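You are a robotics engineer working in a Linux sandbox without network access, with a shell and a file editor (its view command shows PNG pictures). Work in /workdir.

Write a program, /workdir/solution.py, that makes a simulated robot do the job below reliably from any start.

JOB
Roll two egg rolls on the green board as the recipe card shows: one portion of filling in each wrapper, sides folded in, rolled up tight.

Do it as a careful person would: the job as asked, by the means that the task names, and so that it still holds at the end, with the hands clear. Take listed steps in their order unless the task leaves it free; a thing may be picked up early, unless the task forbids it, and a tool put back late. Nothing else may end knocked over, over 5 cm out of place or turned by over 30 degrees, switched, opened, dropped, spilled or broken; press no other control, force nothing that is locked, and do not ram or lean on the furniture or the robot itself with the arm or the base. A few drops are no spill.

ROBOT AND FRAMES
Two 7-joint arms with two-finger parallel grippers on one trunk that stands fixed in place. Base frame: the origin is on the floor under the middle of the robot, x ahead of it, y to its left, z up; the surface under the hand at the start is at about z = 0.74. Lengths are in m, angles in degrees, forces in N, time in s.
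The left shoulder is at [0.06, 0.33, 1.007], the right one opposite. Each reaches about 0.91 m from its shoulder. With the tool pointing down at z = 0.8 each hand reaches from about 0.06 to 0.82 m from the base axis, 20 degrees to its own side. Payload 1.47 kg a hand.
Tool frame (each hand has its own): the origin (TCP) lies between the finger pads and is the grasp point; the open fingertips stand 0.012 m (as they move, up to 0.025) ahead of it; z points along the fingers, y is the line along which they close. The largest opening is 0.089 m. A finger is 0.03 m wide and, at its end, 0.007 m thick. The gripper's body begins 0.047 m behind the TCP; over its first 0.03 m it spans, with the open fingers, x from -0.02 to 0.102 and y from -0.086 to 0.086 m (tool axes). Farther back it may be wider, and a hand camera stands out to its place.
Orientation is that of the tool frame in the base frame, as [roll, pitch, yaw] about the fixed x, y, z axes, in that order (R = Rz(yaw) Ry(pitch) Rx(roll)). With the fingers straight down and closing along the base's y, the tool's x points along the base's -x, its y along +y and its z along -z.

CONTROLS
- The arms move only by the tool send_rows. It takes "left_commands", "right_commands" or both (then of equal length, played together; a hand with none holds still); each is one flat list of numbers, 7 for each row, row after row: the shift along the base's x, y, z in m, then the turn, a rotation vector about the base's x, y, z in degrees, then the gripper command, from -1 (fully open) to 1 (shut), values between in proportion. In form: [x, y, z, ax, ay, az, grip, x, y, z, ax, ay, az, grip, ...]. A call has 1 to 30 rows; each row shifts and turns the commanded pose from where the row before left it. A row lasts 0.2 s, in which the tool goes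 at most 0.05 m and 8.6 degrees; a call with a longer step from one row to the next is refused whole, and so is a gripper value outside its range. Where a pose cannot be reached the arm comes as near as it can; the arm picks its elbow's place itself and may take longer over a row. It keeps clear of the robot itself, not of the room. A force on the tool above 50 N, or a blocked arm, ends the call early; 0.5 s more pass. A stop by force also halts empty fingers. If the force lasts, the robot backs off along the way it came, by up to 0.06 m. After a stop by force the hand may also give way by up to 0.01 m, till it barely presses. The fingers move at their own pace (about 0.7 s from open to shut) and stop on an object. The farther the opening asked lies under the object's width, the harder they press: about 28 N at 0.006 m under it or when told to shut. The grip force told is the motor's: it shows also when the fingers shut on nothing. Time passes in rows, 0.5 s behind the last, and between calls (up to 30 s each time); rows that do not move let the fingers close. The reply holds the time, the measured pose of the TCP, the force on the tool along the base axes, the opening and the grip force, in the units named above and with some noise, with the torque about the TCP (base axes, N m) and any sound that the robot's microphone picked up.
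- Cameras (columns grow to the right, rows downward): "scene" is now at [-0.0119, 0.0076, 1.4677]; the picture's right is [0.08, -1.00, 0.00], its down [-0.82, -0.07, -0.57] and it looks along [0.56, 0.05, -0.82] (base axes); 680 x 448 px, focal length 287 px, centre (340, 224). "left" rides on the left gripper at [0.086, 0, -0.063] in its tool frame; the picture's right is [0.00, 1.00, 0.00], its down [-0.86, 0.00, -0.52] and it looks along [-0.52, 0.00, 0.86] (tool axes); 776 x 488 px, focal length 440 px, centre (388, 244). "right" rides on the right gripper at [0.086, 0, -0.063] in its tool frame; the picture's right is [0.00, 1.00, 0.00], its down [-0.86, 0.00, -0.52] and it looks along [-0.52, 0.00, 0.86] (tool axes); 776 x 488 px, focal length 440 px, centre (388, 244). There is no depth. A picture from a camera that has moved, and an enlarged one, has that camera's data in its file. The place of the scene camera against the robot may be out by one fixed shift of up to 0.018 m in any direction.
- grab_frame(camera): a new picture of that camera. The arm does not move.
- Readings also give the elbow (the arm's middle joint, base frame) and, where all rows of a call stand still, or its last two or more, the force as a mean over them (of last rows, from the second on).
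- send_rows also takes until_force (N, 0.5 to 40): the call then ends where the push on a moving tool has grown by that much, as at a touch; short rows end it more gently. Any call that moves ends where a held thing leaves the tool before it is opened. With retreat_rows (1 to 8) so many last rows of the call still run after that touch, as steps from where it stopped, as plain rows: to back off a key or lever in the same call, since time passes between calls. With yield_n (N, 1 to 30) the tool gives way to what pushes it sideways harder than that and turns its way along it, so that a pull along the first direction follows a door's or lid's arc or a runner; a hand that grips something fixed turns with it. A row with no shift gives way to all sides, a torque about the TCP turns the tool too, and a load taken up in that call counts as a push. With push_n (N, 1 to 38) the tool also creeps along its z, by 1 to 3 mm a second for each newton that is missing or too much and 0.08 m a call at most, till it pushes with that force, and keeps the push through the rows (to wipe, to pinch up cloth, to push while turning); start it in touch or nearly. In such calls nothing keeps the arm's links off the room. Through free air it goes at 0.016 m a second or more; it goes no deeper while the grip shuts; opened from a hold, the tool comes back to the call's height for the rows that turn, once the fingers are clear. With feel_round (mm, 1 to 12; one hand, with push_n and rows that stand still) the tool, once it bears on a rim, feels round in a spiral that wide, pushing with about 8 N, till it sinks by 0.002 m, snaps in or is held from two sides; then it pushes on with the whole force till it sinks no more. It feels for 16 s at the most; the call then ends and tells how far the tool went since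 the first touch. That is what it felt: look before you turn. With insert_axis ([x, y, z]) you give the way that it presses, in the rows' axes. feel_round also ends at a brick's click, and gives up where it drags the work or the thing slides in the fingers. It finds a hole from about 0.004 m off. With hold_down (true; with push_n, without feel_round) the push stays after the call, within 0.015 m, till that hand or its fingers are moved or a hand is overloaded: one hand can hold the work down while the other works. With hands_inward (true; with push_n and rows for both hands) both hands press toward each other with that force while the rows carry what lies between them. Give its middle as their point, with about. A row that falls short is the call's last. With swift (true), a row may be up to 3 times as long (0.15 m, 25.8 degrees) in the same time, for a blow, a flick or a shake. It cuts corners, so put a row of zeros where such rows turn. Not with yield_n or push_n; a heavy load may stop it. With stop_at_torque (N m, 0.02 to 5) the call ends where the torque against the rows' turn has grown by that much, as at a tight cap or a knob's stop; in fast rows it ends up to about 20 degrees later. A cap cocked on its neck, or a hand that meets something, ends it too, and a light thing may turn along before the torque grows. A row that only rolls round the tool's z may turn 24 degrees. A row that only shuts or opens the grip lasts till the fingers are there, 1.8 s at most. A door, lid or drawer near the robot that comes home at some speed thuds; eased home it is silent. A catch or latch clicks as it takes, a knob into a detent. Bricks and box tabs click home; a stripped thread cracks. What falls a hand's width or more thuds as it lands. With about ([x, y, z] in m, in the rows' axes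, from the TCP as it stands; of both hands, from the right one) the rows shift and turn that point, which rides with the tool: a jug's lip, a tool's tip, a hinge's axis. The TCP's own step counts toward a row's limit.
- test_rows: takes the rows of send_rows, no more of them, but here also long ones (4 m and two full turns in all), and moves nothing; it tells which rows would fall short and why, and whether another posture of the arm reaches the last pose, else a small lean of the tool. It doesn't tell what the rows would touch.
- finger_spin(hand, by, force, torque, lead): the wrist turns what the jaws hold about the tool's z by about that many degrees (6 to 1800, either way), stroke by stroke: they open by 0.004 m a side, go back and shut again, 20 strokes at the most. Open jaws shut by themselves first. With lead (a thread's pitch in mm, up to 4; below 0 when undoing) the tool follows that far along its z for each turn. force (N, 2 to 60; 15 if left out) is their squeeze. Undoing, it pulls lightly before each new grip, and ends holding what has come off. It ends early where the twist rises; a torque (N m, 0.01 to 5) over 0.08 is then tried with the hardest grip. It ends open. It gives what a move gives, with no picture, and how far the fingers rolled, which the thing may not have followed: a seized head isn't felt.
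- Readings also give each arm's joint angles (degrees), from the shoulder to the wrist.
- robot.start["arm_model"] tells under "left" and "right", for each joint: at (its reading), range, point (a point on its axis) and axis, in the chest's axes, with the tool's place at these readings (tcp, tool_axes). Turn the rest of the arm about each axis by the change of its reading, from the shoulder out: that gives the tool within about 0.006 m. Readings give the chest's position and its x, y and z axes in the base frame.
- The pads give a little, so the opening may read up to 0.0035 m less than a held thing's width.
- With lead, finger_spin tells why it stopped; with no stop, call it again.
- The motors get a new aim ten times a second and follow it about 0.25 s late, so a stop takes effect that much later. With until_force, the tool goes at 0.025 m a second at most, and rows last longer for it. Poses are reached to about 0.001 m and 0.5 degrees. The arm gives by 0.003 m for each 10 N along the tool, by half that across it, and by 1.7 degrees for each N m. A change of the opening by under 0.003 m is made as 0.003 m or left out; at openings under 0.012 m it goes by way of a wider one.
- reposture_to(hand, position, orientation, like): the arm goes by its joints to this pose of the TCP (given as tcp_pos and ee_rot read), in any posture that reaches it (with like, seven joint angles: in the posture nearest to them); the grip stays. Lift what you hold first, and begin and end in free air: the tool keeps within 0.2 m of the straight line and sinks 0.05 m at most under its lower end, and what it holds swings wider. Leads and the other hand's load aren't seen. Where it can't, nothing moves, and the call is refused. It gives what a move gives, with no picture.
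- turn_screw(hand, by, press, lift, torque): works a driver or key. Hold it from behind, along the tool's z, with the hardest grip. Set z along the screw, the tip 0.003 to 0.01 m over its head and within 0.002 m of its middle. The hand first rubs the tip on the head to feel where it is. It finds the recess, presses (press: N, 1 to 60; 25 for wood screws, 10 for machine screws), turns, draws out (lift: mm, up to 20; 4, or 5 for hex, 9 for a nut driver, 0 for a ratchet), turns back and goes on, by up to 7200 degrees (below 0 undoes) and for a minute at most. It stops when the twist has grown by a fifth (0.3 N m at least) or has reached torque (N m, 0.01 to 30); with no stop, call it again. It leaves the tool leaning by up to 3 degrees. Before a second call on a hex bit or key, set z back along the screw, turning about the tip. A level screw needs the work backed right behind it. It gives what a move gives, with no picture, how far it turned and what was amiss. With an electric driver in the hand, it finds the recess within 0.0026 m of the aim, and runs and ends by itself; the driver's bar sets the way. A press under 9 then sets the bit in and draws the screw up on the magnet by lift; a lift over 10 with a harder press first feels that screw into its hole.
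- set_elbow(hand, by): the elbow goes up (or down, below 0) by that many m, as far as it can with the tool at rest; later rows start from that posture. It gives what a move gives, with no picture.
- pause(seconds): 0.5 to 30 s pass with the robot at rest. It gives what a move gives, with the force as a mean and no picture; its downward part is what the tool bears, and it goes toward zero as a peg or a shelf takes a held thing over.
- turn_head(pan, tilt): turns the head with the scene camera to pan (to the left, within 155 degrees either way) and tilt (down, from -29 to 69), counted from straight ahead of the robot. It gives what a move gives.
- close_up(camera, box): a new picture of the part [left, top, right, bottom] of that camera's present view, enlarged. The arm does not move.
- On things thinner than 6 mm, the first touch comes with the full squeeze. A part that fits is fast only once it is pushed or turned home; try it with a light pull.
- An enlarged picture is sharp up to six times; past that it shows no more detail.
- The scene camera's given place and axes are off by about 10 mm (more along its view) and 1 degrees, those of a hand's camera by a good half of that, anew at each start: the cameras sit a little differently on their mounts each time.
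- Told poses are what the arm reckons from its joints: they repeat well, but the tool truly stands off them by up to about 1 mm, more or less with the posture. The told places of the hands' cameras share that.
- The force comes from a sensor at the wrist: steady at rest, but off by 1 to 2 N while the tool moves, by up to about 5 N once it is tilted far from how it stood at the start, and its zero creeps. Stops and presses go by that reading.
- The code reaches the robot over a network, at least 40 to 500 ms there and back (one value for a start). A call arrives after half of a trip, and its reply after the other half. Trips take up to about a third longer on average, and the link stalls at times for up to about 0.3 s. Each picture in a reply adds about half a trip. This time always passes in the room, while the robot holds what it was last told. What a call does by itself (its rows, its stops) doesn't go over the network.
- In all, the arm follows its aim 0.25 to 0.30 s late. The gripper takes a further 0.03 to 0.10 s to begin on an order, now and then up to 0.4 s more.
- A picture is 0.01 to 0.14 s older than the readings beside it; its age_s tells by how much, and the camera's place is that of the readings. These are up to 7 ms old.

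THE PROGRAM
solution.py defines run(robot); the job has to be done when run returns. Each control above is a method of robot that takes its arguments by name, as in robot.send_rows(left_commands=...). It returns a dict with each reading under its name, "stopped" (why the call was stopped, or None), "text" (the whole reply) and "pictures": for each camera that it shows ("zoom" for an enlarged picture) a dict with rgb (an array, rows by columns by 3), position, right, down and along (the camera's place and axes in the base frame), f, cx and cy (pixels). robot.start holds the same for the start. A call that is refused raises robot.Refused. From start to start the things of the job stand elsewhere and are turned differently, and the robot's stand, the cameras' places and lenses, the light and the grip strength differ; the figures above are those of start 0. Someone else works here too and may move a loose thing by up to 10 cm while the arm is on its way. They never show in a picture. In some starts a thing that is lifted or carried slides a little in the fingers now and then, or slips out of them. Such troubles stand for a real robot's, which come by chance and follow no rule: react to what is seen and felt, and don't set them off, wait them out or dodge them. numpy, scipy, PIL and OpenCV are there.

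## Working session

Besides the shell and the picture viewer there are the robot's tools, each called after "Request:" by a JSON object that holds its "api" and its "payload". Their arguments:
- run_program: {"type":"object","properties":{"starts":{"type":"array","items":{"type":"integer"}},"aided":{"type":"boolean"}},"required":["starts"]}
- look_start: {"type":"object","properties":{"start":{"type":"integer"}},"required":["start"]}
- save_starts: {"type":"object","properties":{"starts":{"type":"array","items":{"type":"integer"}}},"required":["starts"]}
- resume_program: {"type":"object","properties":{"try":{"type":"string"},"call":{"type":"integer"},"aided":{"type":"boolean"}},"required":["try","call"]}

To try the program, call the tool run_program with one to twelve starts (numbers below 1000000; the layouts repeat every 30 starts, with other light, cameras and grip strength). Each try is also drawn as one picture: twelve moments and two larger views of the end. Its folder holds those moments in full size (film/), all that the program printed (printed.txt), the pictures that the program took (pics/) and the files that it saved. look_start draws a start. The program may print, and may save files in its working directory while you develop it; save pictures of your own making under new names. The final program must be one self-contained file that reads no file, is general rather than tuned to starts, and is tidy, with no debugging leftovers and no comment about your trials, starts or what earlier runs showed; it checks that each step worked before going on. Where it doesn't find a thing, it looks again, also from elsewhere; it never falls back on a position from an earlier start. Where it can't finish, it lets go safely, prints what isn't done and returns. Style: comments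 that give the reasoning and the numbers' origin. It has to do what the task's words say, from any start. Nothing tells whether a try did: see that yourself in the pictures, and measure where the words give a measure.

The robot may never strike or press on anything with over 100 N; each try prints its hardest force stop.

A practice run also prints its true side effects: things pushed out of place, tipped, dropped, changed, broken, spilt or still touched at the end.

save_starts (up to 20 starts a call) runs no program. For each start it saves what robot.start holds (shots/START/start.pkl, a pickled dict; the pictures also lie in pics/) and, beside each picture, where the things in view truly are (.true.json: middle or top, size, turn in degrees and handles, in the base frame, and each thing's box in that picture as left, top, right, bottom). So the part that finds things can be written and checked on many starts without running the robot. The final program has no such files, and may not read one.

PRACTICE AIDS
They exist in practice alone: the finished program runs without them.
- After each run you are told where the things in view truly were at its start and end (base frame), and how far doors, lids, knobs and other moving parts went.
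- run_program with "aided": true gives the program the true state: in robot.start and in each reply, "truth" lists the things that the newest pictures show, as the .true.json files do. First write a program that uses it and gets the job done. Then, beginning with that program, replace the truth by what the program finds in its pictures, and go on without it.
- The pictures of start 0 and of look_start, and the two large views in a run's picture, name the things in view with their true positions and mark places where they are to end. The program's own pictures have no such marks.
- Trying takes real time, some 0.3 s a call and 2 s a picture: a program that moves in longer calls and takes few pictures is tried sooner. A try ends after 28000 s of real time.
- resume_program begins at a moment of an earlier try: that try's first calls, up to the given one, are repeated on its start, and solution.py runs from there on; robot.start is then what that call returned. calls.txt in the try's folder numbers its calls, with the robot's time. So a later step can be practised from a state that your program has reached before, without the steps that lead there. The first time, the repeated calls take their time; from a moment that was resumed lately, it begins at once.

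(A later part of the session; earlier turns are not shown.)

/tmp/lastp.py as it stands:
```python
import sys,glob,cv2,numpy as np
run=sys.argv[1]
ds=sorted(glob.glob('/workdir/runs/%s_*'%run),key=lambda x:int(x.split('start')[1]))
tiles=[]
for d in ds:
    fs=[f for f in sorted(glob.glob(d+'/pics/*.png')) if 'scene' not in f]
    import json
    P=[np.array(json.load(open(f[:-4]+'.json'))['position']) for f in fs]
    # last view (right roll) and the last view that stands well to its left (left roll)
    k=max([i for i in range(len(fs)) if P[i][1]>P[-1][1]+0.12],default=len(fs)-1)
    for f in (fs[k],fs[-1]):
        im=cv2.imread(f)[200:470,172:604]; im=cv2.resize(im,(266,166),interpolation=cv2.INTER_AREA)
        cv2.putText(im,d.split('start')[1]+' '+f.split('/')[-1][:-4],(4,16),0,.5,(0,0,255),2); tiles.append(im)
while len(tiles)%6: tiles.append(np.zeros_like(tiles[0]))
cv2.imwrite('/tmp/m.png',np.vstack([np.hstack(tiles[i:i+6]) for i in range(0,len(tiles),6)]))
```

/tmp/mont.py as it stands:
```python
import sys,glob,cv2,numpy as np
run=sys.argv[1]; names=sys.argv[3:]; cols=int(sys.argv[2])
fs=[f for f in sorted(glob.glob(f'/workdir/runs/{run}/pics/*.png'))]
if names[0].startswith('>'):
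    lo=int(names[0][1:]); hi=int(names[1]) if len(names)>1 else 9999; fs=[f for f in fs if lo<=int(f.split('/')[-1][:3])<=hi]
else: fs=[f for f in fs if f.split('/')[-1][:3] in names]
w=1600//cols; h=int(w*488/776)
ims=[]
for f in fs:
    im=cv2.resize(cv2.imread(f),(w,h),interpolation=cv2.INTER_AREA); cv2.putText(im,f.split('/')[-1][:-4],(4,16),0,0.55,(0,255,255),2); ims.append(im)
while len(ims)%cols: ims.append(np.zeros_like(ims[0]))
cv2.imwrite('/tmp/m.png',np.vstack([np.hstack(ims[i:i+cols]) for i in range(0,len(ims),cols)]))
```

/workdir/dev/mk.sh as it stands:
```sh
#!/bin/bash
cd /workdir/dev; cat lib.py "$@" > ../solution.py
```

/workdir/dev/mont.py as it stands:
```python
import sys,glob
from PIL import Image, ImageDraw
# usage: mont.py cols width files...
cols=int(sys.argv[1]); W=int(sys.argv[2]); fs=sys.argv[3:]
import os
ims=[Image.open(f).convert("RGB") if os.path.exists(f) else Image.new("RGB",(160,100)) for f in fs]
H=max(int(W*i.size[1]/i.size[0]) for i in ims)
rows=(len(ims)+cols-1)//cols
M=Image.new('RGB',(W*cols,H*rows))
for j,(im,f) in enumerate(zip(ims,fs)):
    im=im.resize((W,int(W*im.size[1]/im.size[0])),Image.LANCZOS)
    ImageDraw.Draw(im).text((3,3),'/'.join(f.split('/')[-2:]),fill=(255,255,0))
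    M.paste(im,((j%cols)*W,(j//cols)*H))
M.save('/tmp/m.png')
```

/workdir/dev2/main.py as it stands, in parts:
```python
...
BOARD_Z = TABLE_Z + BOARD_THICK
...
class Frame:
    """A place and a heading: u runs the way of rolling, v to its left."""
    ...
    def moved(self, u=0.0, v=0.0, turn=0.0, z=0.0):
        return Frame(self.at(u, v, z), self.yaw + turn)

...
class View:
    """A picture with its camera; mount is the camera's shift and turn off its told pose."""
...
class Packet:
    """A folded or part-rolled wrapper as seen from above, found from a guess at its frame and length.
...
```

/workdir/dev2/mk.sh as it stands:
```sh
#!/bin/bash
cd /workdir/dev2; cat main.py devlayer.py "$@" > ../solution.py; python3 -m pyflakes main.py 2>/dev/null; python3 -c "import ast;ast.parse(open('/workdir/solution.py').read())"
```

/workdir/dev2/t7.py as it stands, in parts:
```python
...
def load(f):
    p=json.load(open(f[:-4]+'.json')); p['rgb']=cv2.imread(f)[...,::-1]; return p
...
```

Request:
{"api": "run_program", "payload": {"starts": [49,52,27,28,29,55,46,278,281,304,313,50], "aided": false}}

```text
start 49: the program ran to its end; ended at 495 s after 260 calls; force stops 0; side effects: none; picture: runs/126_start49/film.png
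truly, at the start (base frame, m): square wrapper middle [0.507, 0.237, 0.753], its own corners [[0.411, 0.355, 0.753], [0.389, 0.141, 0.753], [0.603, 0.119, 0.753], [0.625, 0.333, 0.753]], 100% lying open; square wrapper middle [0.481, -0.012, 0.753], its own corners [[0.385, 0.106, 0.753], [0.363, -0.108, 0.753], [0.577, -0.13, 0.753], [0.599, 0.084, 0.753]], 100% lying open; pork filling portion middle [0.432, -0.341, 0.756], turned -68.0 degrees; pork filling portion middle [0.497, -0.315, 0.756], turned -68.0 degrees; green rolling board middle [0.494, 0.113, 0.746], turned -96.0 degrees; square filling dish middle [0.465, -0.328, 0.746], turned -68.0 degrees; mini egg roll middle [0.44, -0.56, 0.757], turned 0.0 degrees; mini egg roll middle [0.56, -0.56, 0.757], turned 0.0 degrees; mini egg roll middle [0.44, -0.612, 0.757], turned 0.0 degrees; mini egg roll middle [0.56, -0.612, 0.757], turned 0.0 degrees; small baking sheet middle [0.5, -0.638, 0.745], turned -90.0 degrees; mini egg roll middle [0.44, -0.664, 0.757], turned 0.0 degrees; mini egg roll middle [0.56, -0.664, 0.757], turned 0.0 degrees; recipe card middle [0.815, -0.044, 0.873], turned -99.0 degrees
truly, at the end (base frame, m): square wrapper middle [0.572, 0.213, 0.771], its own corners [[0.585, 0.251, 0.776], [0.595, 0.189, 0.77], [0.582, 0.211, 0.755], [0.58, 0.214, 0.755]], 13% lying open; square wrapper middle [0.552, -0.06, 0.771], its own corners [[0.575, -0.017, 0.781], [0.566, -0.101, 0.768], [0.565, -0.061, 0.755], [0.564, -0.057, 0.755]], 13% lying open; mini egg roll middle [0.44, -0.56, 0.757], turned 0.0 degrees; mini egg roll middle [0.44, -0.612, 0.757], turned 0.0 degrees; mini egg roll middle [0.44, -0.664, 0.757], turned 0.0 degrees; mini egg roll middle [0.44, -0.716, 0.757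], turned 0.0 degrees; small baking sheet middle [0.5, -0.638, 0.745], turned -90.0 degrees; mini egg roll middle [0.56, -0.56, 0.757], turned 0.0 degrees; square filling dish middle [0.465, -0.328, 0.746], turned -68.0 degrees; mini egg roll middle [0.56, -0.612, 0.757], turned 0.0 degrees; mini egg roll middle [0.56, -0.664, 0.757], turned 0.0 degrees; rack leg middle [0.43, -0.85, 0.783], turned -90.0 degrees; mini egg roll middle [0.56, -0.716, 0.757], turned 0.0 degrees

start 52: the program ran to its end; ended at 955 s after 443 calls; force stops 3, the hardest at 50 N; side effects: portion0 broken; rolling board was pushed out of place; picture: runs/126_start52/film.png
truly, at the start (base frame, m): square wrapper middle [0.557, 0.248, 0.753], its own corners [[0.446, 0.351, 0.753], [0.453, 0.136, 0.753], [0.668, 0.144, 0.753], [0.661, 0.359, 0.753]], 100% lying open; square wrapper middle [0.566, -0.002, 0.753], its own corners [[0.454, 0.101, 0.753], [0.462, -0.113, 0.753], [0.677, -0.106, 0.753], [0.669, 0.109, 0.753]], 100% lying open; pork filling portion middle [0.565, -0.249, 0.756], turned -112.0 degrees; pork filling portion middle [0.63, -0.275, 0.756], turned -112.0 degrees; green rolling board middle [0.561, 0.123, 0.746], turned -88.0 degrees; square filling dish middle [0.597, -0.262, 0.746], turned -112.0 degrees
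truly, at the end (base frame, m): square wrapper middle [0.656, 0.259, 0.77], its own corners [[0.659, 0.302, 0.761], [0.681, 0.23, 0.763], [0.675, 0.266, 0.755], [0.671, 0.268, 0.755]], 13% lying open; square wrapper middle [0.692, -0.037, 0.764], its own corners [[0.682, 0.043, 0.774], [0.665, -0.108, 0.761], [0.7, -0.041, 0.771], [0.697, -0.037, 0.776]], 23% lying open; mini egg roll middle [0.49, -0.51, 0.757], turned 0.0 degrees; mini egg roll middle [0.49, -0.562, 0.757], turned 0.0 degrees; mini egg roll middle [0.49, -0.614, 0.757], turned 0.0 degrees; mini egg roll middle [0.49, -0.666, 0.757], turned 0.0 degrees; small baking sheet middle [0.55, -0.588, 0.745], turned -90.0 degrees; rack leg middle [0.48, -0.8, 0.783], turned -90.0 degrees; mini egg roll middle [0.61, -0.51, 0.757], turned 0.0 degrees; mini egg roll middle [0.61, -0.562, 0.757], turned 0.0 degrees; mini egg roll middle [0.61, -0.614, 0.757], turned 0.0 degrees
Not done: the right roll: the left arm met something: stopped in row 4 (left hand): the force on the tool passed its limit at 50 N (the readings are from after the stop); the commanded pose is now the measured one

start 27: the program ran to its end; ended at 683 s after 324 calls; force stops 0; side effects: none; picture: runs/126_start27/film.png
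truly, at the start (base frame, m): square wrapper middle [0.492, 0.392, 0.753], its own corners [[0.378, 0.492, 0.753], [0.392, 0.278, 0.753], [0.606, 0.291, 0.753], [0.592, 0.506, 0.753]], 100% lying open; square wrapper middle [0.508, 0.142, 0.753], its own corners [[0.394, 0.243, 0.753], [0.408, 0.028, 0.753], [0.622, 0.042, 0.753], [0.608, 0.256, 0.753]], 100% lying open; pork filling portion middle [0.521, -0.132, 0.756], turned -76.0 degrees; pork filling portion middle [0.589, -0.116, 0.756], turned -76.0 degrees; square filling dish middle [0.555, -0.124, 0.746], turned -76.0 degrees; green rolling board middle [0.5, 0.267, 0.746], turned -86.0 degrees; mini egg roll middle [0.44, -0.41, 0.757], turned 0.0 degrees; mini egg roll middle [0.56, -0.41, 0.757], turned 0.0 degrees; mini egg roll middle [0.44, -0.462, 0.757], turned 0.0 degrees; mini egg roll middle [0.56, -0.462, 0.757], turned 0.0 degrees
truly, at the end (base frame, m): square wrapper middle [0.575, 0.333, 0.772], its own corners [[0.572, 0.369, 0.771], [0.608, 0.31, 0.786], [0.597, 0.331, 0.755], [0.593, 0.332, 0.755]], 13% lying open; square wrapper middle [0.608, 0.099, 0.77], its own corners [[0.623, 0.141, 0.781], [0.622, 0.036, 0.769], [0.633, 0.096, 0.755], [0.63, 0.117, 0.759]], 13% lying open; mini egg roll middle [0.44, -0.514, 0.757], turned 0.0 degrees; mini egg roll middle [0.44, -0.566, 0.757], turned 0.0 degrees; mini egg roll middle [0.44, -0.462, 0.757], turned 0.0 degrees; mini egg roll middle [0.44, -0.41, 0.757], turned 0.0 degrees; small baking sheet middle [0.5, -0.488, 0.745], turned -90.0 degrees; mini egg roll middle [0.56, -0.514, 0.757], turned 0.0 degrees; mini egg roll middle [0.56, -0.566, 0.757], turned 0.0 degrees; mini egg roll middle [0.56, -0.462, 0.757], turned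 0.0 degrees; mini egg roll middle [0.56, -0.41, 0.757], turned 0.0 degrees

start 28: the program ran to its end; ended at 518 s after 256 calls; force stops 0; side effects: none; picture: runs/126_start28/film.png
truly, at the start (base frame, m): square wrapper middle [0.469, 0.348, 0.753], its own corners [[0.372, 0.465, 0.753], [0.352, 0.251, 0.753], [0.566, 0.231, 0.753], [0.586, 0.445, 0.753]], 100% lying open; square wrapper middle [0.446, 0.099, 0.753], its own corners [[0.349, 0.216, 0.753], [0.329, 0.002, 0.753], [0.543, -0.018, 0.753], [0.563, 0.197, 0.753]], 100% lying open; pork filling portion middle [0.388, -0.174, 0.756], turned -104.0 degrees; pork filling portion middle [0.456, -0.191, 0.756], turned -104.0 degrees; square filling dish middle [0.422, -0.182, 0.746], turned -104.0 degrees; green rolling board middle [0.457, 0.224, 0.746], turned -95.0 degrees; mini egg roll middle [0.51, -0.41, 0.757], turned 0.0 degrees; mini egg roll middle [0.39, -0.41, 0.757], turned 0.0 degrees; recipe card middle [0.793, 0.205, 0.873], turned -84.0 degrees; mini egg roll middle [0.51, -0.462, 0.757], turned 0.0 degrees; mini egg roll middle [0.39, -0.462, 0.757], turned 0.0 degrees
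truly, at the end (base frame, m): square wrapper middle [0.513, 0.312, 0.771], its own corners [[0.514, 0.339, 0.784], [0.541, 0.289, 0.781], [0.538, 0.317, 0.755], [0.527, 0.333, 0.76]], 12% lying open; square wrapper middle [0.51, 0.049, 0.771], its own corners [[0.525, 0.083, 0.776], [0.522, -0.016, 0.782], [0.53, 0.049, 0.755], [0.521, 0.036, 0.756]], 13% lying open; pork filling portion middle [0.514, 0.312, 0.775], turned -65.0 degrees; mini egg roll middle [0.39, -0.514, 0.757], turned 0.0 degrees; mini egg roll middle [0.39, -0.566, 0.757], turned 0.0 degrees; mini egg roll middle [0.39, -0.462, 0.757], turned 0.0 degrees; mini egg roll middle [0.39, -0.41, 0.757], turned 0.0 degrees; small baking sheet middle [0.45, -0.488, 0.745], turned -90.0 degrees; mini egg roll middle [0.51, -0.514, 0.757], turned 0.0 degrees; mini egg roll middle [0.51, -0.566, 0.757], turned 0.0 degrees; mini egg roll middle [0.51, -0.462, 0.757], turned 0.0 degrees; mini egg roll middle [0.51, -0.41, 0.757], turned 0.0 degrees

start 29: the program ran to its end; ended at 552 s after 275 calls; force stops 0; side effects: none; picture: runs/126_start29/film.png
truly, at the start (base frame, m): square wrapper middle [0.404, 0.201, 0.753], its own corners [[0.292, 0.304, 0.753], [0.3, 0.09, 0.753], [0.515, 0.097, 0.753], [0.507, 0.312, 0.753]], 100% lying open; square wrapper middle [0.412, -0.049, 0.753], its own corners [[0.301, 0.055, 0.753], [0.309, -0.16, 0.753], [0.524, -0.153, 0.753], [0.516, 0.062, 0.753]], 100% lying open; pork filling portion middle [0.291, -0.307, 0.756], turned -114.0 degrees; pork filling portion middle [0.354, -0.335, 0.756], turned -114.0 degrees; green rolling board middle [0.408, 0.076, 0.746], turned -88.0 degrees; square filling dish middle [0.323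, -0.321, 0.746], turned -114.0 degrees; mini egg roll middle [0.34, -0.56, 0.757], turned 0.0 degrees; recipe card middle [0.737, 0.037, 0.873], turned -87.0 degrees; mini egg roll middle [0.46, -0.56, 0.757], turned 0.0 degrees
truly, at the end (base frame, m): square wrapper middle [0.471, 0.207, 0.771], its own corners [[0.478, 0.251, 0.781], [0.496, 0.182, 0.776], [0.483, 0.208, 0.755], [0.482, 0.21, 0.755]], 12% lying open; square wrapper middle [0.484, -0.045, 0.77], its own corners [[0.503, -0.005, 0.779], [0.5, -0.075, 0.767], [0.503, -0.045, 0.755], [0.502, -0.043, 0.755]], 12% lying open; mini egg roll middle [0.34, -0.56, 0.757], turned 0.0 degrees; mini egg roll middle [0.34, -0.612, 0.757], turned 0.0 degrees; mini egg roll middle [0.34, -0.664, 0.757], turned 0.0 degrees; small baking sheet middle [0.4, -0.638, 0.745], turned -90.0 degrees; mini egg roll middle [0.46, -0.56, 0.757], turned 0.0 degrees; mini egg roll middle [0.34, -0.716, 0.757], turned 0.0 degrees; mini egg roll middle [0.46, -0.612, 0.757], turned 0.0 degrees; mini egg roll middle [0.46, -0.664, 0.757], turned 0.0 degrees; square filling dish middle [0.323, -0.321, 0.746], turned -114.0 degrees; mini egg roll middle [0.46, -0.716, 0.757], turned 0.0 degrees; rack leg middle [0.33, -0.85, 0.783], turned -90.0 degrees; rack leg middle [0.33, -0.89, 0.783], turned -90.0 degrees

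start 55: the program ran to its end; ended at 489 s after 255 calls; force stops 0; side effects: none; picture: runs/126_start55/film.png
truly, at the start (base frame, m): square wrapper middle [0.441, 0.295, 0.753], its own corners [[0.333, 0.402, 0.753], [0.334, 0.187, 0.753], [0.549, 0.188, 0.753], [0.548, 0.403, 0.753]], 100% lying open; square wrapper middle [0.442, 0.045, 0.753], its own corners [[0.334, 0.152, 0.753], [0.335, -0.063, 0.753], [0.55, -0.062, 0.753], [0.549, 0.153, 0.753]], 100% lying open; pork filling portion middle [0.486, -0.299, 0.756], turned -58.0 degrees; pork filling portion middle [0.545, -0.262, 0.756], turned -58.0 degrees; green rolling board middle [0.441, 0.17, 0.746], turned -90.0 degrees; square filling dish middle [0.516, -0.28, 0.746], turned -58.0 degrees; recipe card middle [0.776, 0.186, 0.873], turned -80.0 degrees; mini egg roll middle [0.39, -0.51, 0.757], turned 0.0 degrees
truly, at the end (base frame, m): square wrapper middle [0.493, 0.305, 0.771], its own corners [[0.492, 0.343, 0.769], [0.526, 0.29, 0.772], [0.507, 0.307, 0.755], [0.503, 0.309, 0.755]], 13% lying open; square wrapper middle [0.53, 0.002, 0.77], its own corners [[0.549, 0.037, 0.761], [0.549, -0.028, 0.764], [0.533, 0.002, 0.753], [0.532, 0.007, 0.753]], 14% lying open; mini egg roll middle [0.39, -0.51, 0.757], turned 0.0 degrees; mini egg roll middle [0.39, -0.562, 0.757], turned 0.0 degrees; mini egg roll middle [0.39, -0.614, 0.757], turned 0.0 degrees; mini egg roll middle [0.39, -0.666, 0.757], turned 0.0 degrees; small baking sheet middle [0.45, -0.588, 0.745], turned -90.0 degrees; mini egg roll middle [0.51, -0.51, 0.757], turned 0.0 degrees; mini egg roll middle [0.51, -0.562, 0.757], turned 0.0 degrees; mini egg roll middle [0.51, -0.614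, 0.757], turned 0.0 degrees; mini egg roll middle [0.51, -0.666, 0.757], turned 0.0 degrees; leg block middle [0.38, -0.86, 0.75], turned -90.0 degrees; square filling dish middle [0.516, -0.28, 0.746], turned -58.0 degrees

start 46: the program ran to its end; ended at 957 s after 423 calls; force stops 0; side effects: none; picture: runs/126_start46/film.png
truly, at the start (base frame, m): square wrapper middle [0.626, 0.28, 0.753], its own corners [[0.524, 0.393, 0.753], [0.513, 0.178, 0.753], [0.727, 0.166, 0.753], [0.739, 0.381, 0.753]], 100% lying open; square wrapper middle [0.612, 0.03, 0.753], its own corners [[0.511, 0.143, 0.753], [0.499, -0.071, 0.753], [0.714, -0.083, 0.753], [0.725, 0.132, 0.753]], 100% lying open; pork filling portion middle [0.509, -0.209, 0.756], turned -91.0 degrees; pork filling portion middle [0.579, -0.21, 0.756], turned -91.0 degrees; square filling dish middle [0.544, -0.209, 0.746], turned -91.0 degrees; mini egg roll middle [0.54, -0.51, 0.757], turned 0.0 degrees; mini egg roll middle [0.66, -0.51, 0.757], turned 0.0 degrees; green rolling board middle [0.619, 0.155, 0.746], turned -93.0 degrees; mini egg roll middle [0.54, -0.562, 0.757], turned 0.0 degrees; mini egg roll middle [0.66, -0.562, 0.757], turned 0.0 degrees; small baking sheet middle [0.6, -0.588, 0.745], turned -90.0 degrees; mini egg roll middle [0.54, -0.614, 0.757], turned 0.0 degrees; mini egg roll middle [0.66, -0.614, 0.757], turned 0.0 degrees
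truly, at the end (base frame, m): square wrapper middle [0.673, 0.293, 0.77], its own corners [[0.674, 0.33, 0.766], [0.711, 0.244, 0.776], [0.693, 0.294, 0.755], [0.691, 0.296, 0.756]], 13% lying open; square wrapper middle [0.606, -0.018, 0.762], its own corners [[0.593, 0.048, 0.765], [0.602, -0.078, 0.772], [0.682, -0.052, 0.761], [0.685, -0.031, 0.765]], 36% lying open; pork filling portion middle [0.81, -0.091, 0.753], turned -99.0 degrees; mini egg roll middle [0.54, -0.51, 0.757], turned 0.0 degrees; mini egg roll middle [0.54, -0.562, 0.757], turned 0.0 degrees; mini egg roll middle [0.54, -0.614, 0.757], turned 0.0 degrees; mini egg roll middle [0.54, -0.666, 0.757], turned 0.0 degrees; small baking sheet middle [0.6, -0.588, 0.745], turned -90.0 degrees; rack leg middle [0.53, -0.8, 0.783], turned -90.0 degrees
Not done: the right roll: the roll would not close

start 278: the program ran to its end; ended at 512 s after 269 calls; force stops 0; side effects: none; picture: runs/126_start278/film.png
truly, at the start (base frame, m): square wrapper middle [0.484, 0.233, 0.753], its own corners [[0.365, 0.327, 0.753], [0.389, 0.114, 0.753], [0.603, 0.139, 0.753], [0.578, 0.352, 0.753]], 100% lying open; square wrapper middle [0.512, -0.015, 0.753], its own corners [[0.393, 0.079, 0.753], [0.418, -0.135, 0.753], [0.632, -0.11, 0.753], [0.607, 0.104, 0.753]], 100% lying open; pork filling portion middle [0.384, -0.321, 0.756], turned -89.0 degrees; pork filling portion middle [0.454, -0.32, 0.756], turned -89.0 degrees; green rolling board middle [0.498, 0.109, 0.746], turned -83.0 degrees; square filling dish middle [0.419, -0.321, 0.746], turned -89.0 degrees; recipe card middle [0.782, 0.055, 0.873], turned -89.0 degrees; mini egg roll middle [0.44, -0.56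, 0.757], turned 0.0 degrees
truly, at the end (base frame, m): square wrapper middle [0.558, 0.236, 0.77], its own corners [[0.571, 0.284, 0.775], [0.582, 0.213, 0.772], [0.572, 0.234, 0.755], [0.566, 0.256, 0.756]], 13% lying open; square wrapper middle [0.59, -0.029, 0.77], its own corners [[0.602, 0.008, 0.768], [0.615, -0.067, 0.768], [0.608, -0.029, 0.755], [0.607, -0.026, 0.755]], 13% lying open; mini egg roll middle [0.44, -0.56, 0.757], turned 0.0 degrees; mini egg roll middle [0.44, -0.612, 0.757], turned 0.0 degrees; mini egg roll middle [0.44, -0.664, 0.757], turned 0.0 degrees; mini egg roll middle [0.44, -0.716, 0.757], turned 0.0 degrees; small baking sheet middle [0.5, -0.638, 0.745], turned -90.0 degrees; square filling dish middle [0.419, -0.321, 0.746], turned -89.0 degrees; mini egg roll middle [0.56, -0.56, 0.757], turned 0.0 degrees; mini egg roll middle [0.56, -0.612, 0.757], turned 0.0 degrees; mini egg roll middle [0.56, -0.664, 0.757], turned 0.0 degrees; rack leg middle [0.43, -0.85, 0.783], turned -90.0 degrees; mini egg roll middle [0.56, -0.716, 0.757], turned 0.0 degrees

start 281: the program ran to its end; ended at 476 s after 247 calls; force stops 0; side effects: none; picture: runs/126_start281/film.png
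truly, at the start (base frame, m): square wrapper middle [0.516, 0.207, 0.753], its own corners [[0.398, 0.303, 0.753], [0.421, 0.089, 0.753], [0.634, 0.112, 0.753], [0.612, 0.326, 0.753]], 100% lying open; square wrapper middle [0.542, -0.041, 0.753], its own corners [[0.424, 0.054, 0.753], [0.447, -0.159, 0.753], [0.661, -0.137, 0.753], [0.638, 0.077, 0.753]], 100% lying open; pork filling portion middle [0.483, -0.33, 0.756], turned -68.0 degrees; pork filling portion middle [0.548, -0.304, 0.756], turned -68.0 degrees; green rolling board middle [0.529, 0.083, 0.746], turned -84.0 degrees; square filling dish middle [0.516, -0.317, 0.746], turned -68.0 degrees; mini egg roll middle [0.49, -0.56, 0.757], turned 0.0 degrees; mini egg roll middle [0.61, -0.56, 0.757], turned 0.0 degrees; mini egg roll middle [0.49, -0.612, 0.757], turned 0.0 degrees; mini egg roll middle [0.61, -0.612, 0.757], turned 0.0 degrees; small baking sheet middle [0.55, -0.638, 0.745], turned -90.0 degrees; mini egg roll middle [0.49, -0.664, 0.757], turned 0.0 degrees; mini egg roll middle [0.61, -0.664, 0.757], turned 0.0 degrees
truly, at the end (base frame, m): square wrapper middle [0.598, 0.19, 0.771], its own corners [[0.616, 0.223, 0.77], [0.619, 0.166, 0.77], [0.607, 0.189, 0.755], [0.606, 0.193, 0.755]], 13% lying open; square wrapper middle [0.632, -0.034, 0.77], its own corners [[0.647, -0.004, 0.762], [0.655, -0.061, 0.763], [0.632, -0.036, 0.753], [0.632, -0.032, 0.753]], 13% lying open; mini egg roll middle [0.49, -0.56, 0.757], turned 0.0 degrees; mini egg roll middle [0.49, -0.612, 0.757], turned 0.0 degrees; mini egg roll middle [0.49, -0.664, 0.757], turned 0.0 degrees; mini egg roll middle [0.49, -0.716, 0.757], turned 0.0 degrees; small baking sheet middle [0.55, -0.638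, 0.745], turned -90.0 degrees; square filling dish middle [0.516, -0.317, 0.746], turned -68.0 degrees; mini egg roll middle [0.61, -0.56, 0.757], turned 0.0 degrees; mini egg roll middle [0.61, -0.612, 0.757], turned 0.0 degrees; mini egg roll middle [0.61, -0.664, 0.757], turned 0.0 degrees

start 304: the program ran to its end; ended at 545 s after 298 calls; force stops 0; side effects: none; picture: runs/126_start304/film.png
truly, at the start (base frame, m): square wrapper middle [0.59, 0.209, 0.753], its own corners [[0.49, 0.323, 0.753], [0.476, 0.109, 0.753], [0.69, 0.094, 0.753], [0.705, 0.309, 0.753]], 100% lying open; square wrapper middle [0.574, -0.041, 0.753], its own corners [[0.474, 0.074, 0.753], [0.459, -0.141, 0.753], [0.674, -0.155, 0.753], [0.688, 0.059, 0.753]], 100% lying open; pork filling portion middle [0.585, -0.306, 0.756], turned -74.0 degrees; pork filling portion middle [0.652, -0.286, 0.756], turned -74.0 degrees; green rolling board middle [0.582, 0.084, 0.746], turned -94.0 degrees; square filling dish middle [0.619, -0.296, 0.746], turned -74.0 degrees
truly, at the end (base frame, m): square wrapper middle [0.644, 0.211, 0.77], its own corners [[0.653, 0.252, 0.77], [0.674, 0.175, 0.775], [0.661, 0.211, 0.755], [0.659, 0.214, 0.755]], 13% lying open; square wrapper middle [0.641, -0.05, 0.77], its own corners [[0.662, -0.013, 0.772], [0.653, -0.116, 0.776], [0.662, -0.053, 0.755], [0.661, -0.05, 0.755]], 12% lying open; mini egg roll middle [0.54, -0.56, 0.757], turned 0.0 degrees; mini egg roll middle [0.54, -0.612, 0.757], turned 0.0 degrees; mini egg roll middle [0.54, -0.664, 0.757], turned 0.0 degrees; mini egg roll middle [0.54, -0.716, 0.757], turned 0.0 degrees; small baking sheet middle [0.6, -0.638, 0.745], turned -90.0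 degrees

start 313: the program ran to its end; ended at 462 s after 244 calls; force stops 0; side effects: none; picture: runs/126_start313/film.png
truly, at the start (base frame, m): square wrapper middle [0.377, 0.298, 0.753], its own corners [[0.253, 0.386, 0.753], [0.29, 0.174, 0.753], [0.501, 0.211, 0.753], [0.465, 0.422, 0.753]], 100% lying open; square wrapper middle [0.42, 0.052, 0.753], its own corners [[0.296, 0.139, 0.753], [0.332, -0.072, 0.753], [0.544, -0.036, 0.753], [0.507, 0.176, 0.753]], 100% lying open; pork filling portion middle [0.419, -0.268, 0.756], turned -100.0 degrees; pork filling portion middle [0.488, -0.28, 0.756], turned -100.0 degrees; square filling dish middle [0.454, -0.274, 0.746], turned -100.0 degrees; green rolling board middle [0.399, 0.175, 0.746], turned -80.0 degrees; recipe card middle [0.705, 0.061, 0.873], turned -90.0 degrees; mini egg roll middle [0.46, -0.51, 0.757], turned 0.0 degrees; mini egg roll middle [0.34, -0.51, 0.757], turned 0.0 degrees; mini egg roll middle [0.46, -0.562, 0.757], turned 0.0 degrees
truly, at the end (base frame, m): square wrapper middle [0.453, 0.24, 0.771], its own corners [[0.445, 0.283, 0.778], [0.496, 0.204, 0.775], [0.464, 0.249, 0.755], [0.461, 0.251, 0.755]], 13% lying open; square wrapper middle [0.502, 0.023, 0.77], its own corners [[0.516, 0.058, 0.777], [0.527, -0.016, 0.776], [0.517, 0.028, 0.755], [0.515, 0.03, 0.755]], 13% lying open; mini egg roll middle [0.34, -0.51, 0.757], turned 0.0 degrees; mini egg roll middle [0.34, -0.562, 0.757], turned 0.0 degrees; mini egg roll middle [0.34, -0.614, 0.757], turned 0.0 degrees; mini egg roll middle [0.34, -0.666, 0.757], turned 0.0 degrees; small baking sheet middle [0.4, -0.588, 0.745], turned -90.0 degrees; mini egg roll middle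 [0.46, -0.51, 0.757], turned 0.0 degrees; mini egg roll middle [0.46, -0.562, 0.757], turned 0.0 degrees; mini egg roll middle [0.46, -0.614, 0.757], turned 0.0 degrees; mini egg roll middle [0.46, -0.666, 0.757], turned 0.0 degrees; rack leg middle [0.33, -0.8, 0.783], turned -90.0 degrees; rack leg middle [0.33, -0.84, 0.783], turned -90.0 degrees; square filling dish middle [0.454, -0.274, 0.746], turned -100.0 degrees; leg block middle [0.33, -0.86, 0.75], turned -90.0 degrees

start 50: the program ran to its end; ended at 534 s after 293 calls; force stops 0; side effects: none; picture: runs/126_start50/film.png
truly, at the start (base frame, m): square wrapper middle [0.558, 0.19, 0.753], its own corners [[0.45, 0.297, 0.753], [0.451, 0.082, 0.753], [0.666, 0.083, 0.753], [0.665, 0.298, 0.753]], 100% lying open; square wrapper middle [0.56, -0.06, 0.753], its own corners [[0.452, 0.047, 0.753], [0.453, -0.168, 0.753], [0.668, -0.167, 0.753], [0.667, 0.048, 0.753]], 100% lying open; pork filling portion middle [0.462, -0.315, 0.756], turned -93.0 degrees; pork filling portion middle [0.532, -0.318, 0.756], turned -93.0 degrees; green rolling board middle [0.559, 0.065, 0.746], turned -90.0 degrees; square filling dish middle [0.497, -0.316, 0.746], turned -93.0 degrees; recipe card middle [0.859, 0.15, 0.873], turned -85.0 degrees
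truly, at the end (base frame, m): square wrapper middle [0.63, 0.157, 0.77], its own corners [[0.649, 0.194, 0.766], [0.647, 0.099, 0.76], [0.644, 0.16, 0.755], [0.644, 0.162, 0.755]], 13% lying open; square wrapper middle [0.634, -0.063, 0.77], its own corners [[0.65, -0.028, 0.782], [0.654, -0.107, 0.773], [0.65, -0.056, 0.755], [0.649, -0.056, 0.757]], 13% lying open; mini egg roll middle [0.49, -0.56, 0.757], turned 0.0 degrees; mini egg roll middle [0.49, -0.612, 0.757], turned 0.0 degrees; mini egg roll middle [0.49, -0.664, 0.757], turned 0.0 degrees; mini egg roll middle [0.49, -0.716, 0.757], turned 0.0 degrees; small baking sheet middle [0.55, -0.638, 0.745], turned -90.0 degrees; square filling dish middle [0.497, -0.316, 0.746], turned -93.0 degrees; mini egg roll middle [0.61, -0.56, 0.757], turned 0.0 degrees; mini egg roll middle [0.61, -0.612, 0.757], turned 0.0 degrees
```

```bash
cd /workdir; python3 /tmp/lastp.py 126; cp /tmp/m.png /tmp/ml.png; python3 /tmp/mont.py 126_start52 6 '>90' 400; cp /tmp/m.png /tmp/m52.png; python3 /tmp/mont.py 126_start46 6 '>90' 380; cp /tmp/m.png /tmp/m46.png
```

```text
(no output)
```

View /tmp/ml.png

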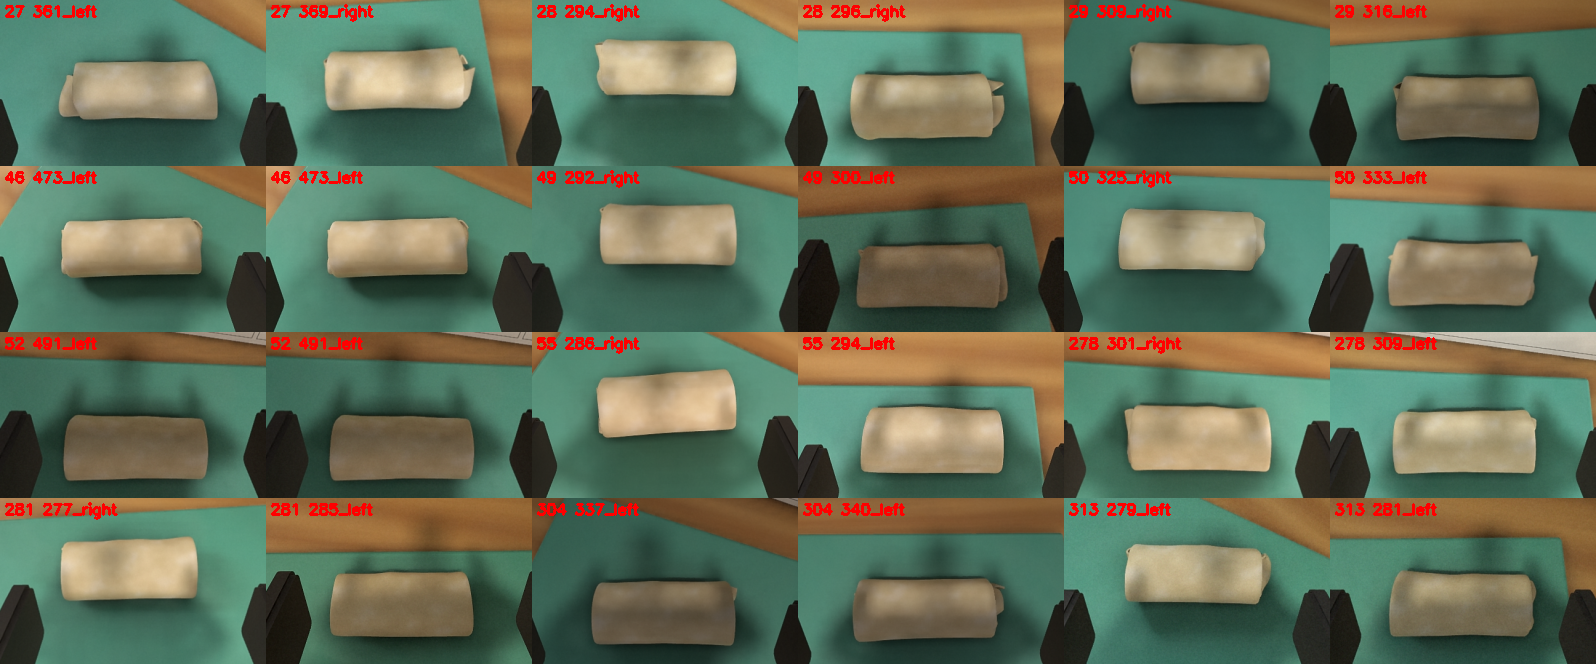

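View /tmp/m52.png

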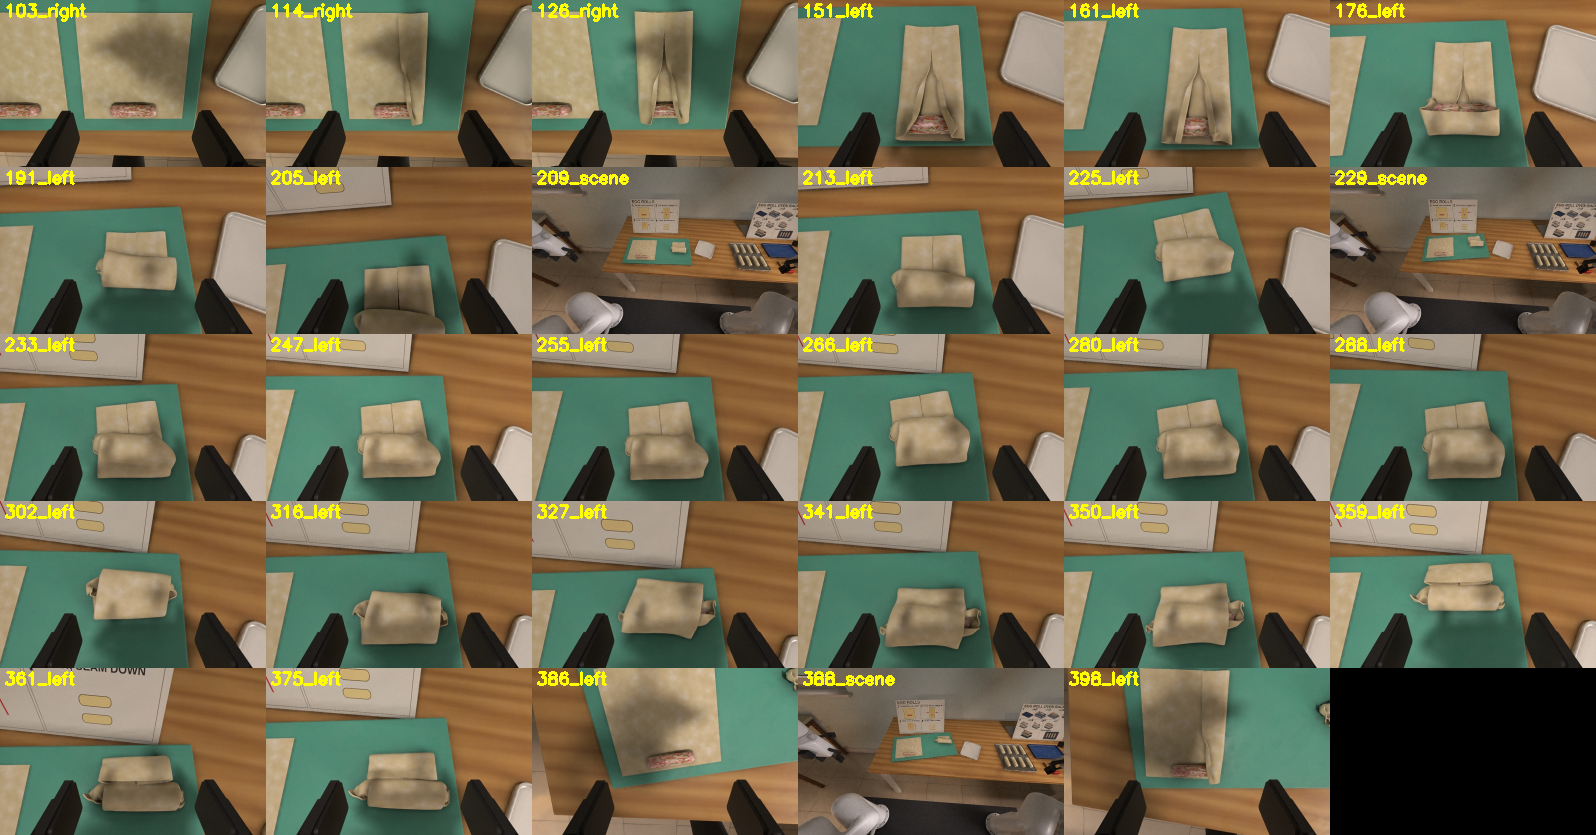

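View /tmp/m46.png

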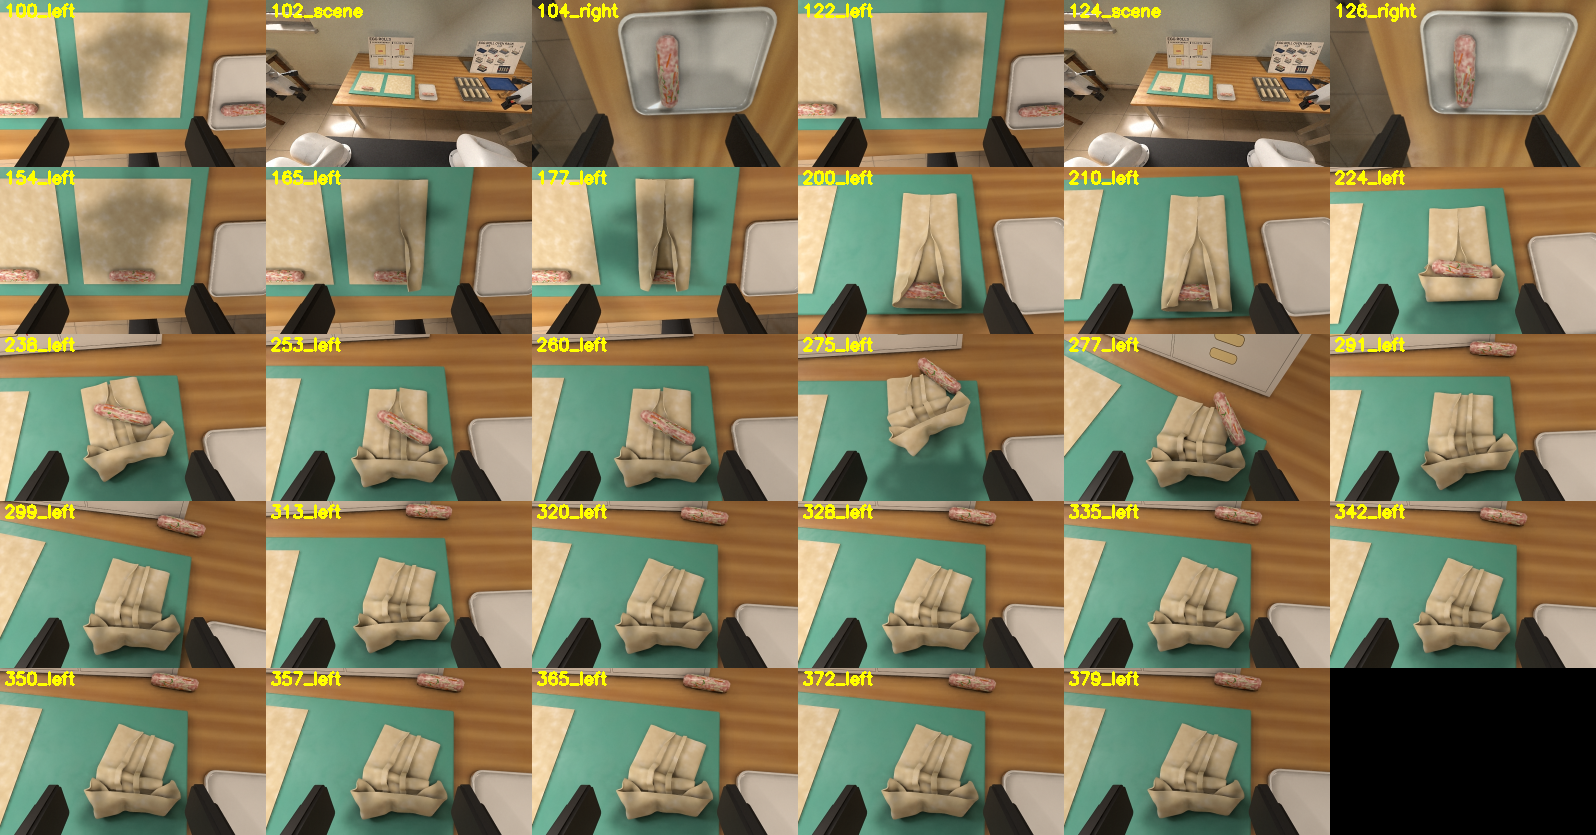

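```bash
cd /workdir/dev2; ls ../runs | cut -d_ -f1 | uniq -c | awk '$1>=6' | tail -8 | tr '\n' ';'; cat > /tmp/fs.py <<'PY'
import sys,json,glob,cv2,numpy as np
sys.path.insert(0,'/workdir/dev2')
from main import *
from multiprocessing import Pool
cv2.setNumThreads(1)
def one(d):
    out=[];prev=None;tiles=[]
    for f in sorted(glob.glob(d+'/pics/*.json')):
        if 'scene' in f or 'true' in f: continue
        p=json.load(open(f))
        if not (0.99<p['position'][2]<1.025 and -0.96<p['along'][2]<-0.90): continue
        im=cv2.imread(f[:-5]+'.png'); p['rgb']=im[...,::-1]
        yaw=np.degrees(np.arctan2(p['right'][0],-p['right'][1]))
        try: k=Packet(View(p),Frame([*p['position'][:2],BOARD_Z],yaw).moved(u=-0.01),prev.length*0.8 if prev and prev.length>0.1 else 0.2)
        except Exception: continue
        if prev is not None and prev.length>0.2 and k.length<0.2:
            bare=(0,0) if prev.pink is None else np.abs(np.percentile(prev.pink[:,1],[3,97]))
            out.append((d.split('/')[-1],f.split('/')[-1][:3],k.length,k.width,0 if k.pink is None else len(k.pink),*bare,prev.core,prev.length))
        prev=k
    return out
for run in sys.argv[1:]:
    R=sum(Pool(12).map(one,sorted(glob.glob('/workdir/runs/%s_*'%run))),[])
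    A=np.array([r[2:] for r in R])
    if len(A)==0: continue
    print(run,len(R),'L %.4f±%.4f W %.4f±%.4f pink>0: %d'%(A[:,0].mean(),A[:,0].std(),A[:,1].mean(),A[:,1].std(),(A[:,2]>0).sum()))
    for r in R:
        if r[4]>0 or r[3]>0.122 or run in('126',): print('   %s %s L %.3f W %.3f pink %d bare %.3f %.3f core %.3f L0 %.3f'%r)
PY
timeout 80 python3 /tmp/fs.py 126 125 106 $(ls ../runs | cut -d_ -f1 | uniq -c | awk '$1>=10 && $2<106 {print $2}' | tail -2)
```

```text
     12 085;     12 088;     12 089;      6 092;     12 099;     12 106;     12 125;     12 126;126 24 L 0.1610±0.0055 W 0.1198±0.0062 pink>0: 4
   126_start27 171 L 0.168 W 0.122 pink 529 bare 0.017 0.018 core 0.026 L0 0.213
   126_start27 322 L 0.160 W 0.122 pink 0 bare 0.019 0.015 core 0.033 L0 0.217
   126_start278 146 L 0.159 W 0.117 pink 0 bare 0.016 0.017 core 0.026 L0 0.208
   126_start278 261 L 0.159 W 0.120 pink 0 bare 0.017 0.016 core 0.029 L0 0.212
   126_start28 165 L 0.166 W 0.122 pink 0 bare 0.017 0.018 core 0.027 L0 0.217
   126_start28 268 L 0.163 W 0.122 pink 0 bare 0.018 0.010 core 0.029 L0 0.218
   126_start281 151 L 0.158 W 0.115 pink 0 bare 0.019 0.017 core 0.030 L0 0.214
   126_start281 251 L 0.152 W 0.112 pink 0 bare 0.017 0.015 core 0.030 L0 0.206
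   126_start29 152 L 0.160 W 0.118 pink 0 bare 0.019 0.017 core 0.025 L0 0.212
   126_start29 269 L 0.164 W 0.120 pink 0 bare 0.017 0.017 core 0.025 L0 0.213
   126_start304 187 L 0.168 W 0.130 pink 0 bare 0.018 0.018 core 0.028 L0 0.218
   126_start304 298 L 0.164 W 0.124 pink 0 bare 0.018 0.017 core 0.029 L0 0.219
   126_start313 156 L 0.157 W 0.112 pink 0 bare 0.016 0.017 core 0.027 L0 0.207
   126_start313 256 L 0.151 W 0.118 pink 0 bare 0.017 0.015 core 0.029 L0 0.207
   126_start46 224 L 0.170 W 0.136 pink 2237 bare 0.019 0.025 core 0.027 L0 0.212
   126_start46 448 L 0.159 W 0.121 pink 0 bare 0.018 0.017 core 0.029 L0 0.212
   126_start49 167 L 0.155 W 0.122 pink 0 bare 0.017 0.018 core 0.029 L0 0.210
   126_start49 267 L 0.157 W 0.116 pink 0 bare 0.018 0.017 core 0.030 L0 0.215
   126_start50 175 L 0.172 W 0.123 pink 727 bare 0.015 0.011 core 0.024 L0 0.211
   126_start50 300 L 0.161 W 0.127 pink 0 bare 0.026 0.018 core 0.028 L0 0.215
   126_start52 176 L 0.166 W 0.124 pink 1080 bare 0.017 0.018 core 0.025 L0 0.210
   126_start52 452 L 0.164 W 0.108 pink 0 bare 0.019 0.015 core 0.021 L0 0.210
   126_start55 160 L 0.153 W 0.113 pink 0 bare 0.017 0.016 core 0.028 L0 0.208
   126_start55 260 L 0.156 W 0.112 pink 0 bare 0.018 0.016 core 0.028 L0 0.207
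125 22 L 0.1592±0.0054 W 0.1203±0.0061 pink>0: 1
   125_start15 279 L 0.161 W 0.124 pink 0 bare 0.019 0.017 core 0.032 L0 0.219
   125_start17 144 L 0.162 W 0.124 pink 0 bare 0.016 0.020 core 0.031 L0 0.220
   125_start17 256 L 0.158 W 0.123 pink 0 bare 0.017 0.018 core 0.030 L0 0.214
   125_start22 162 L 0.163 W 0.124 pink 0 bare 0.017 0.019 core 0.031 L0 0.223
   125_start22 315 L 0.170 W 0.139 pink 1846 bare 0.043 0.023 core 0.030 L0 0.213
   125_start25 163 L 0.163 W 0.129 pink 0 bare 0.015 0.019 core 0.028 L0 0.216
   125_start25 301 L 0.166 W 0.127 pink 0 bare 0.017 0.019 core 0.028 L0 0.218
106 22 L 0.1581±0.0042 W 0.1211±0.0057 pink>0: 1
   106_start246 162 L 0.156 W 0.126 pink 0 bare 0.015 0.017 core 0.029 L0 0.209
   106_start249 270 L 0.164 W 0.132 pink 793 bare 0.018 0.016 core 0.025 L0 0.209
   106_start271 265 L 0.162 W 0.130 pink 0 bare 0.018 0.017 core 0.027 L0 0.217
   106_start272 276 L 0.162 W 0.133 pink 0 bare 0.016 0.017 core 0.026 L0 0.210
   106_start273 268 L 0.167 W 0.128 pink 0 bare 0.016 0.020 core 0.028 L0 0.218
   106_start274 160 L 0.163 W 0.124 pink 0 bare 0.017 0.016 core 0.032 L0 0.214
099 22 L 0.1600±0.0101 W 0.1187±0.0057 pink>0: 2
   099_start244 172 L 0.163 W 0.123 pink 0 bare 0.017 0.018 core 0.032 L0 0.222
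   099_start244 273 L 0.162 W 0.127 pink 0 bare 0.018 0.017 core 0.031 L0 0.223
   099_start245 150 L 0.200 W 0.099 pink 841 bare 0.012 0.021 core 0.022 L0 0.201
   099_start250 352 L 0.167 W 0.122 pink 406 bare 0.016 0.010 core 0.026 L0 0.212
   099_start252 269 L 0.163 W 0.123 pink 0 bare 0.016 0.019 core 0.028 L0 0.214
   099_start253 252 L 0.170 W 0.124 pink 0 bare 0.014 0.020 core 0.014 L0 0.208
   099_start254 159 L 0.159 W 0.124 pink 0 bare 0.017 0.017 core 0.032 L0 0.218
   099_start254 263 L 0.162 W 0.123 pink 0 bare 0.019 0.016 core 0.030 L0 0.216
   099_start270 273 L 0.159 W 0.124 pink 0 bare 0.018 0.017 core 0.029 L0 0.220
```

```bash
cd /workdir; python3 - <<'PY'
import cv2,numpy as np
T=[]
for r,ns in (('126_start46',('200','210','224')),('126_start52',('151','161','176'))):
    T.append(np.hstack([cv2.resize(cv2.imread(f'runs/{r}/pics/{n}_left.png')[150:480,208:568],(520,477)) for n in ns]))
cv2.imwrite('/tmp/m.png',np.vstack(T))
PY
grep -n grab_frame runs/126_start46/calls.txt | sed -n 18,26p; grep -n grab_frame runs/126_start52/calls.txt | sed -n 13,20p; cat dev2/r.py; nproc
```

```text
80:80 191.9 s grab_frame
95:95 227.5 s grab_frame
97:97 232.5 s grab_frame
99:99 237.2 s grab_frame
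124:124 286.8 s grab_frame
134:134 305.4 s grab_frame
144:144 324.6 s grab_frame
165:165 369.3 s grab_frame
174:174 386.7 s grab_frame
64:64 142.2 s grab_frame
66:66 147.4 s grab_frame
68:68 151.6 s grab_frame
80:80 178.4 s grab_frame
90:90 195.7 s grab_frame
100:100 213.4 s grab_frame
122:122 261.8 s grab_frame
131:131 278.6 s grab_frame
"""r.py RUN START PACKET exp.py : build a solution that resumes right after that packet picture."""
import sys,re,subprocess
run,start,name,exp=sys.argv[1:5]
L=open('/workdir/runs/%s_start%s/log.txt'%(run,start)).read().splitlines()
mounts=[eval(l.split('mount ')[1]) for l in L if l.startswith('calibrated')]
i=[k for k,l in enumerate(L) if l.startswith('packet') and ' %s '%name in l][0]
call=int(L[i].split('#')[1].split()[0])
side=[l for l in L[:i] if l.startswith('   .')][-1].split()[2]
length=float(re.search(r' L (\S+)',L[i])[1])
open('/tmp/res.py','w').write('''
class Resume(DevCook):
    def work(s):
        for h, m in zip(s.hands, %r): h.mount = np.array(m); h.parked = True
        h = s.hands[%d]; h.parked = False; h.level = True
        h.angles = Rotation.from_matrix(h.rot @ attitude((0, 0, 0))).as_euler('ZYX', degrees=True)
        eye = h.pos + h.rot @ CAMERA_IN_TOOL
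        s.board = Frame(np.r_[eye[:2], BOARD_Z], h.angles[0]).moved(u=-0.05)
        s.tag = 'R'; log('==', 'R')
        p = s.packet_in(h.look(), Frame(np.r_[eye[:2], BOARD_Z], h.angles[0]), %r)
        experiment(s, h, p)
COOK = Resume
'''%(mounts,side=='r',length)+open(exp).read()+'\nARGS = %r\n'%(sys.argv[5:],))
subprocess.run(['./mk.sh','/tmp/res.py'])
print('try %s_start%s call %d'%(run,start,call))
2
```

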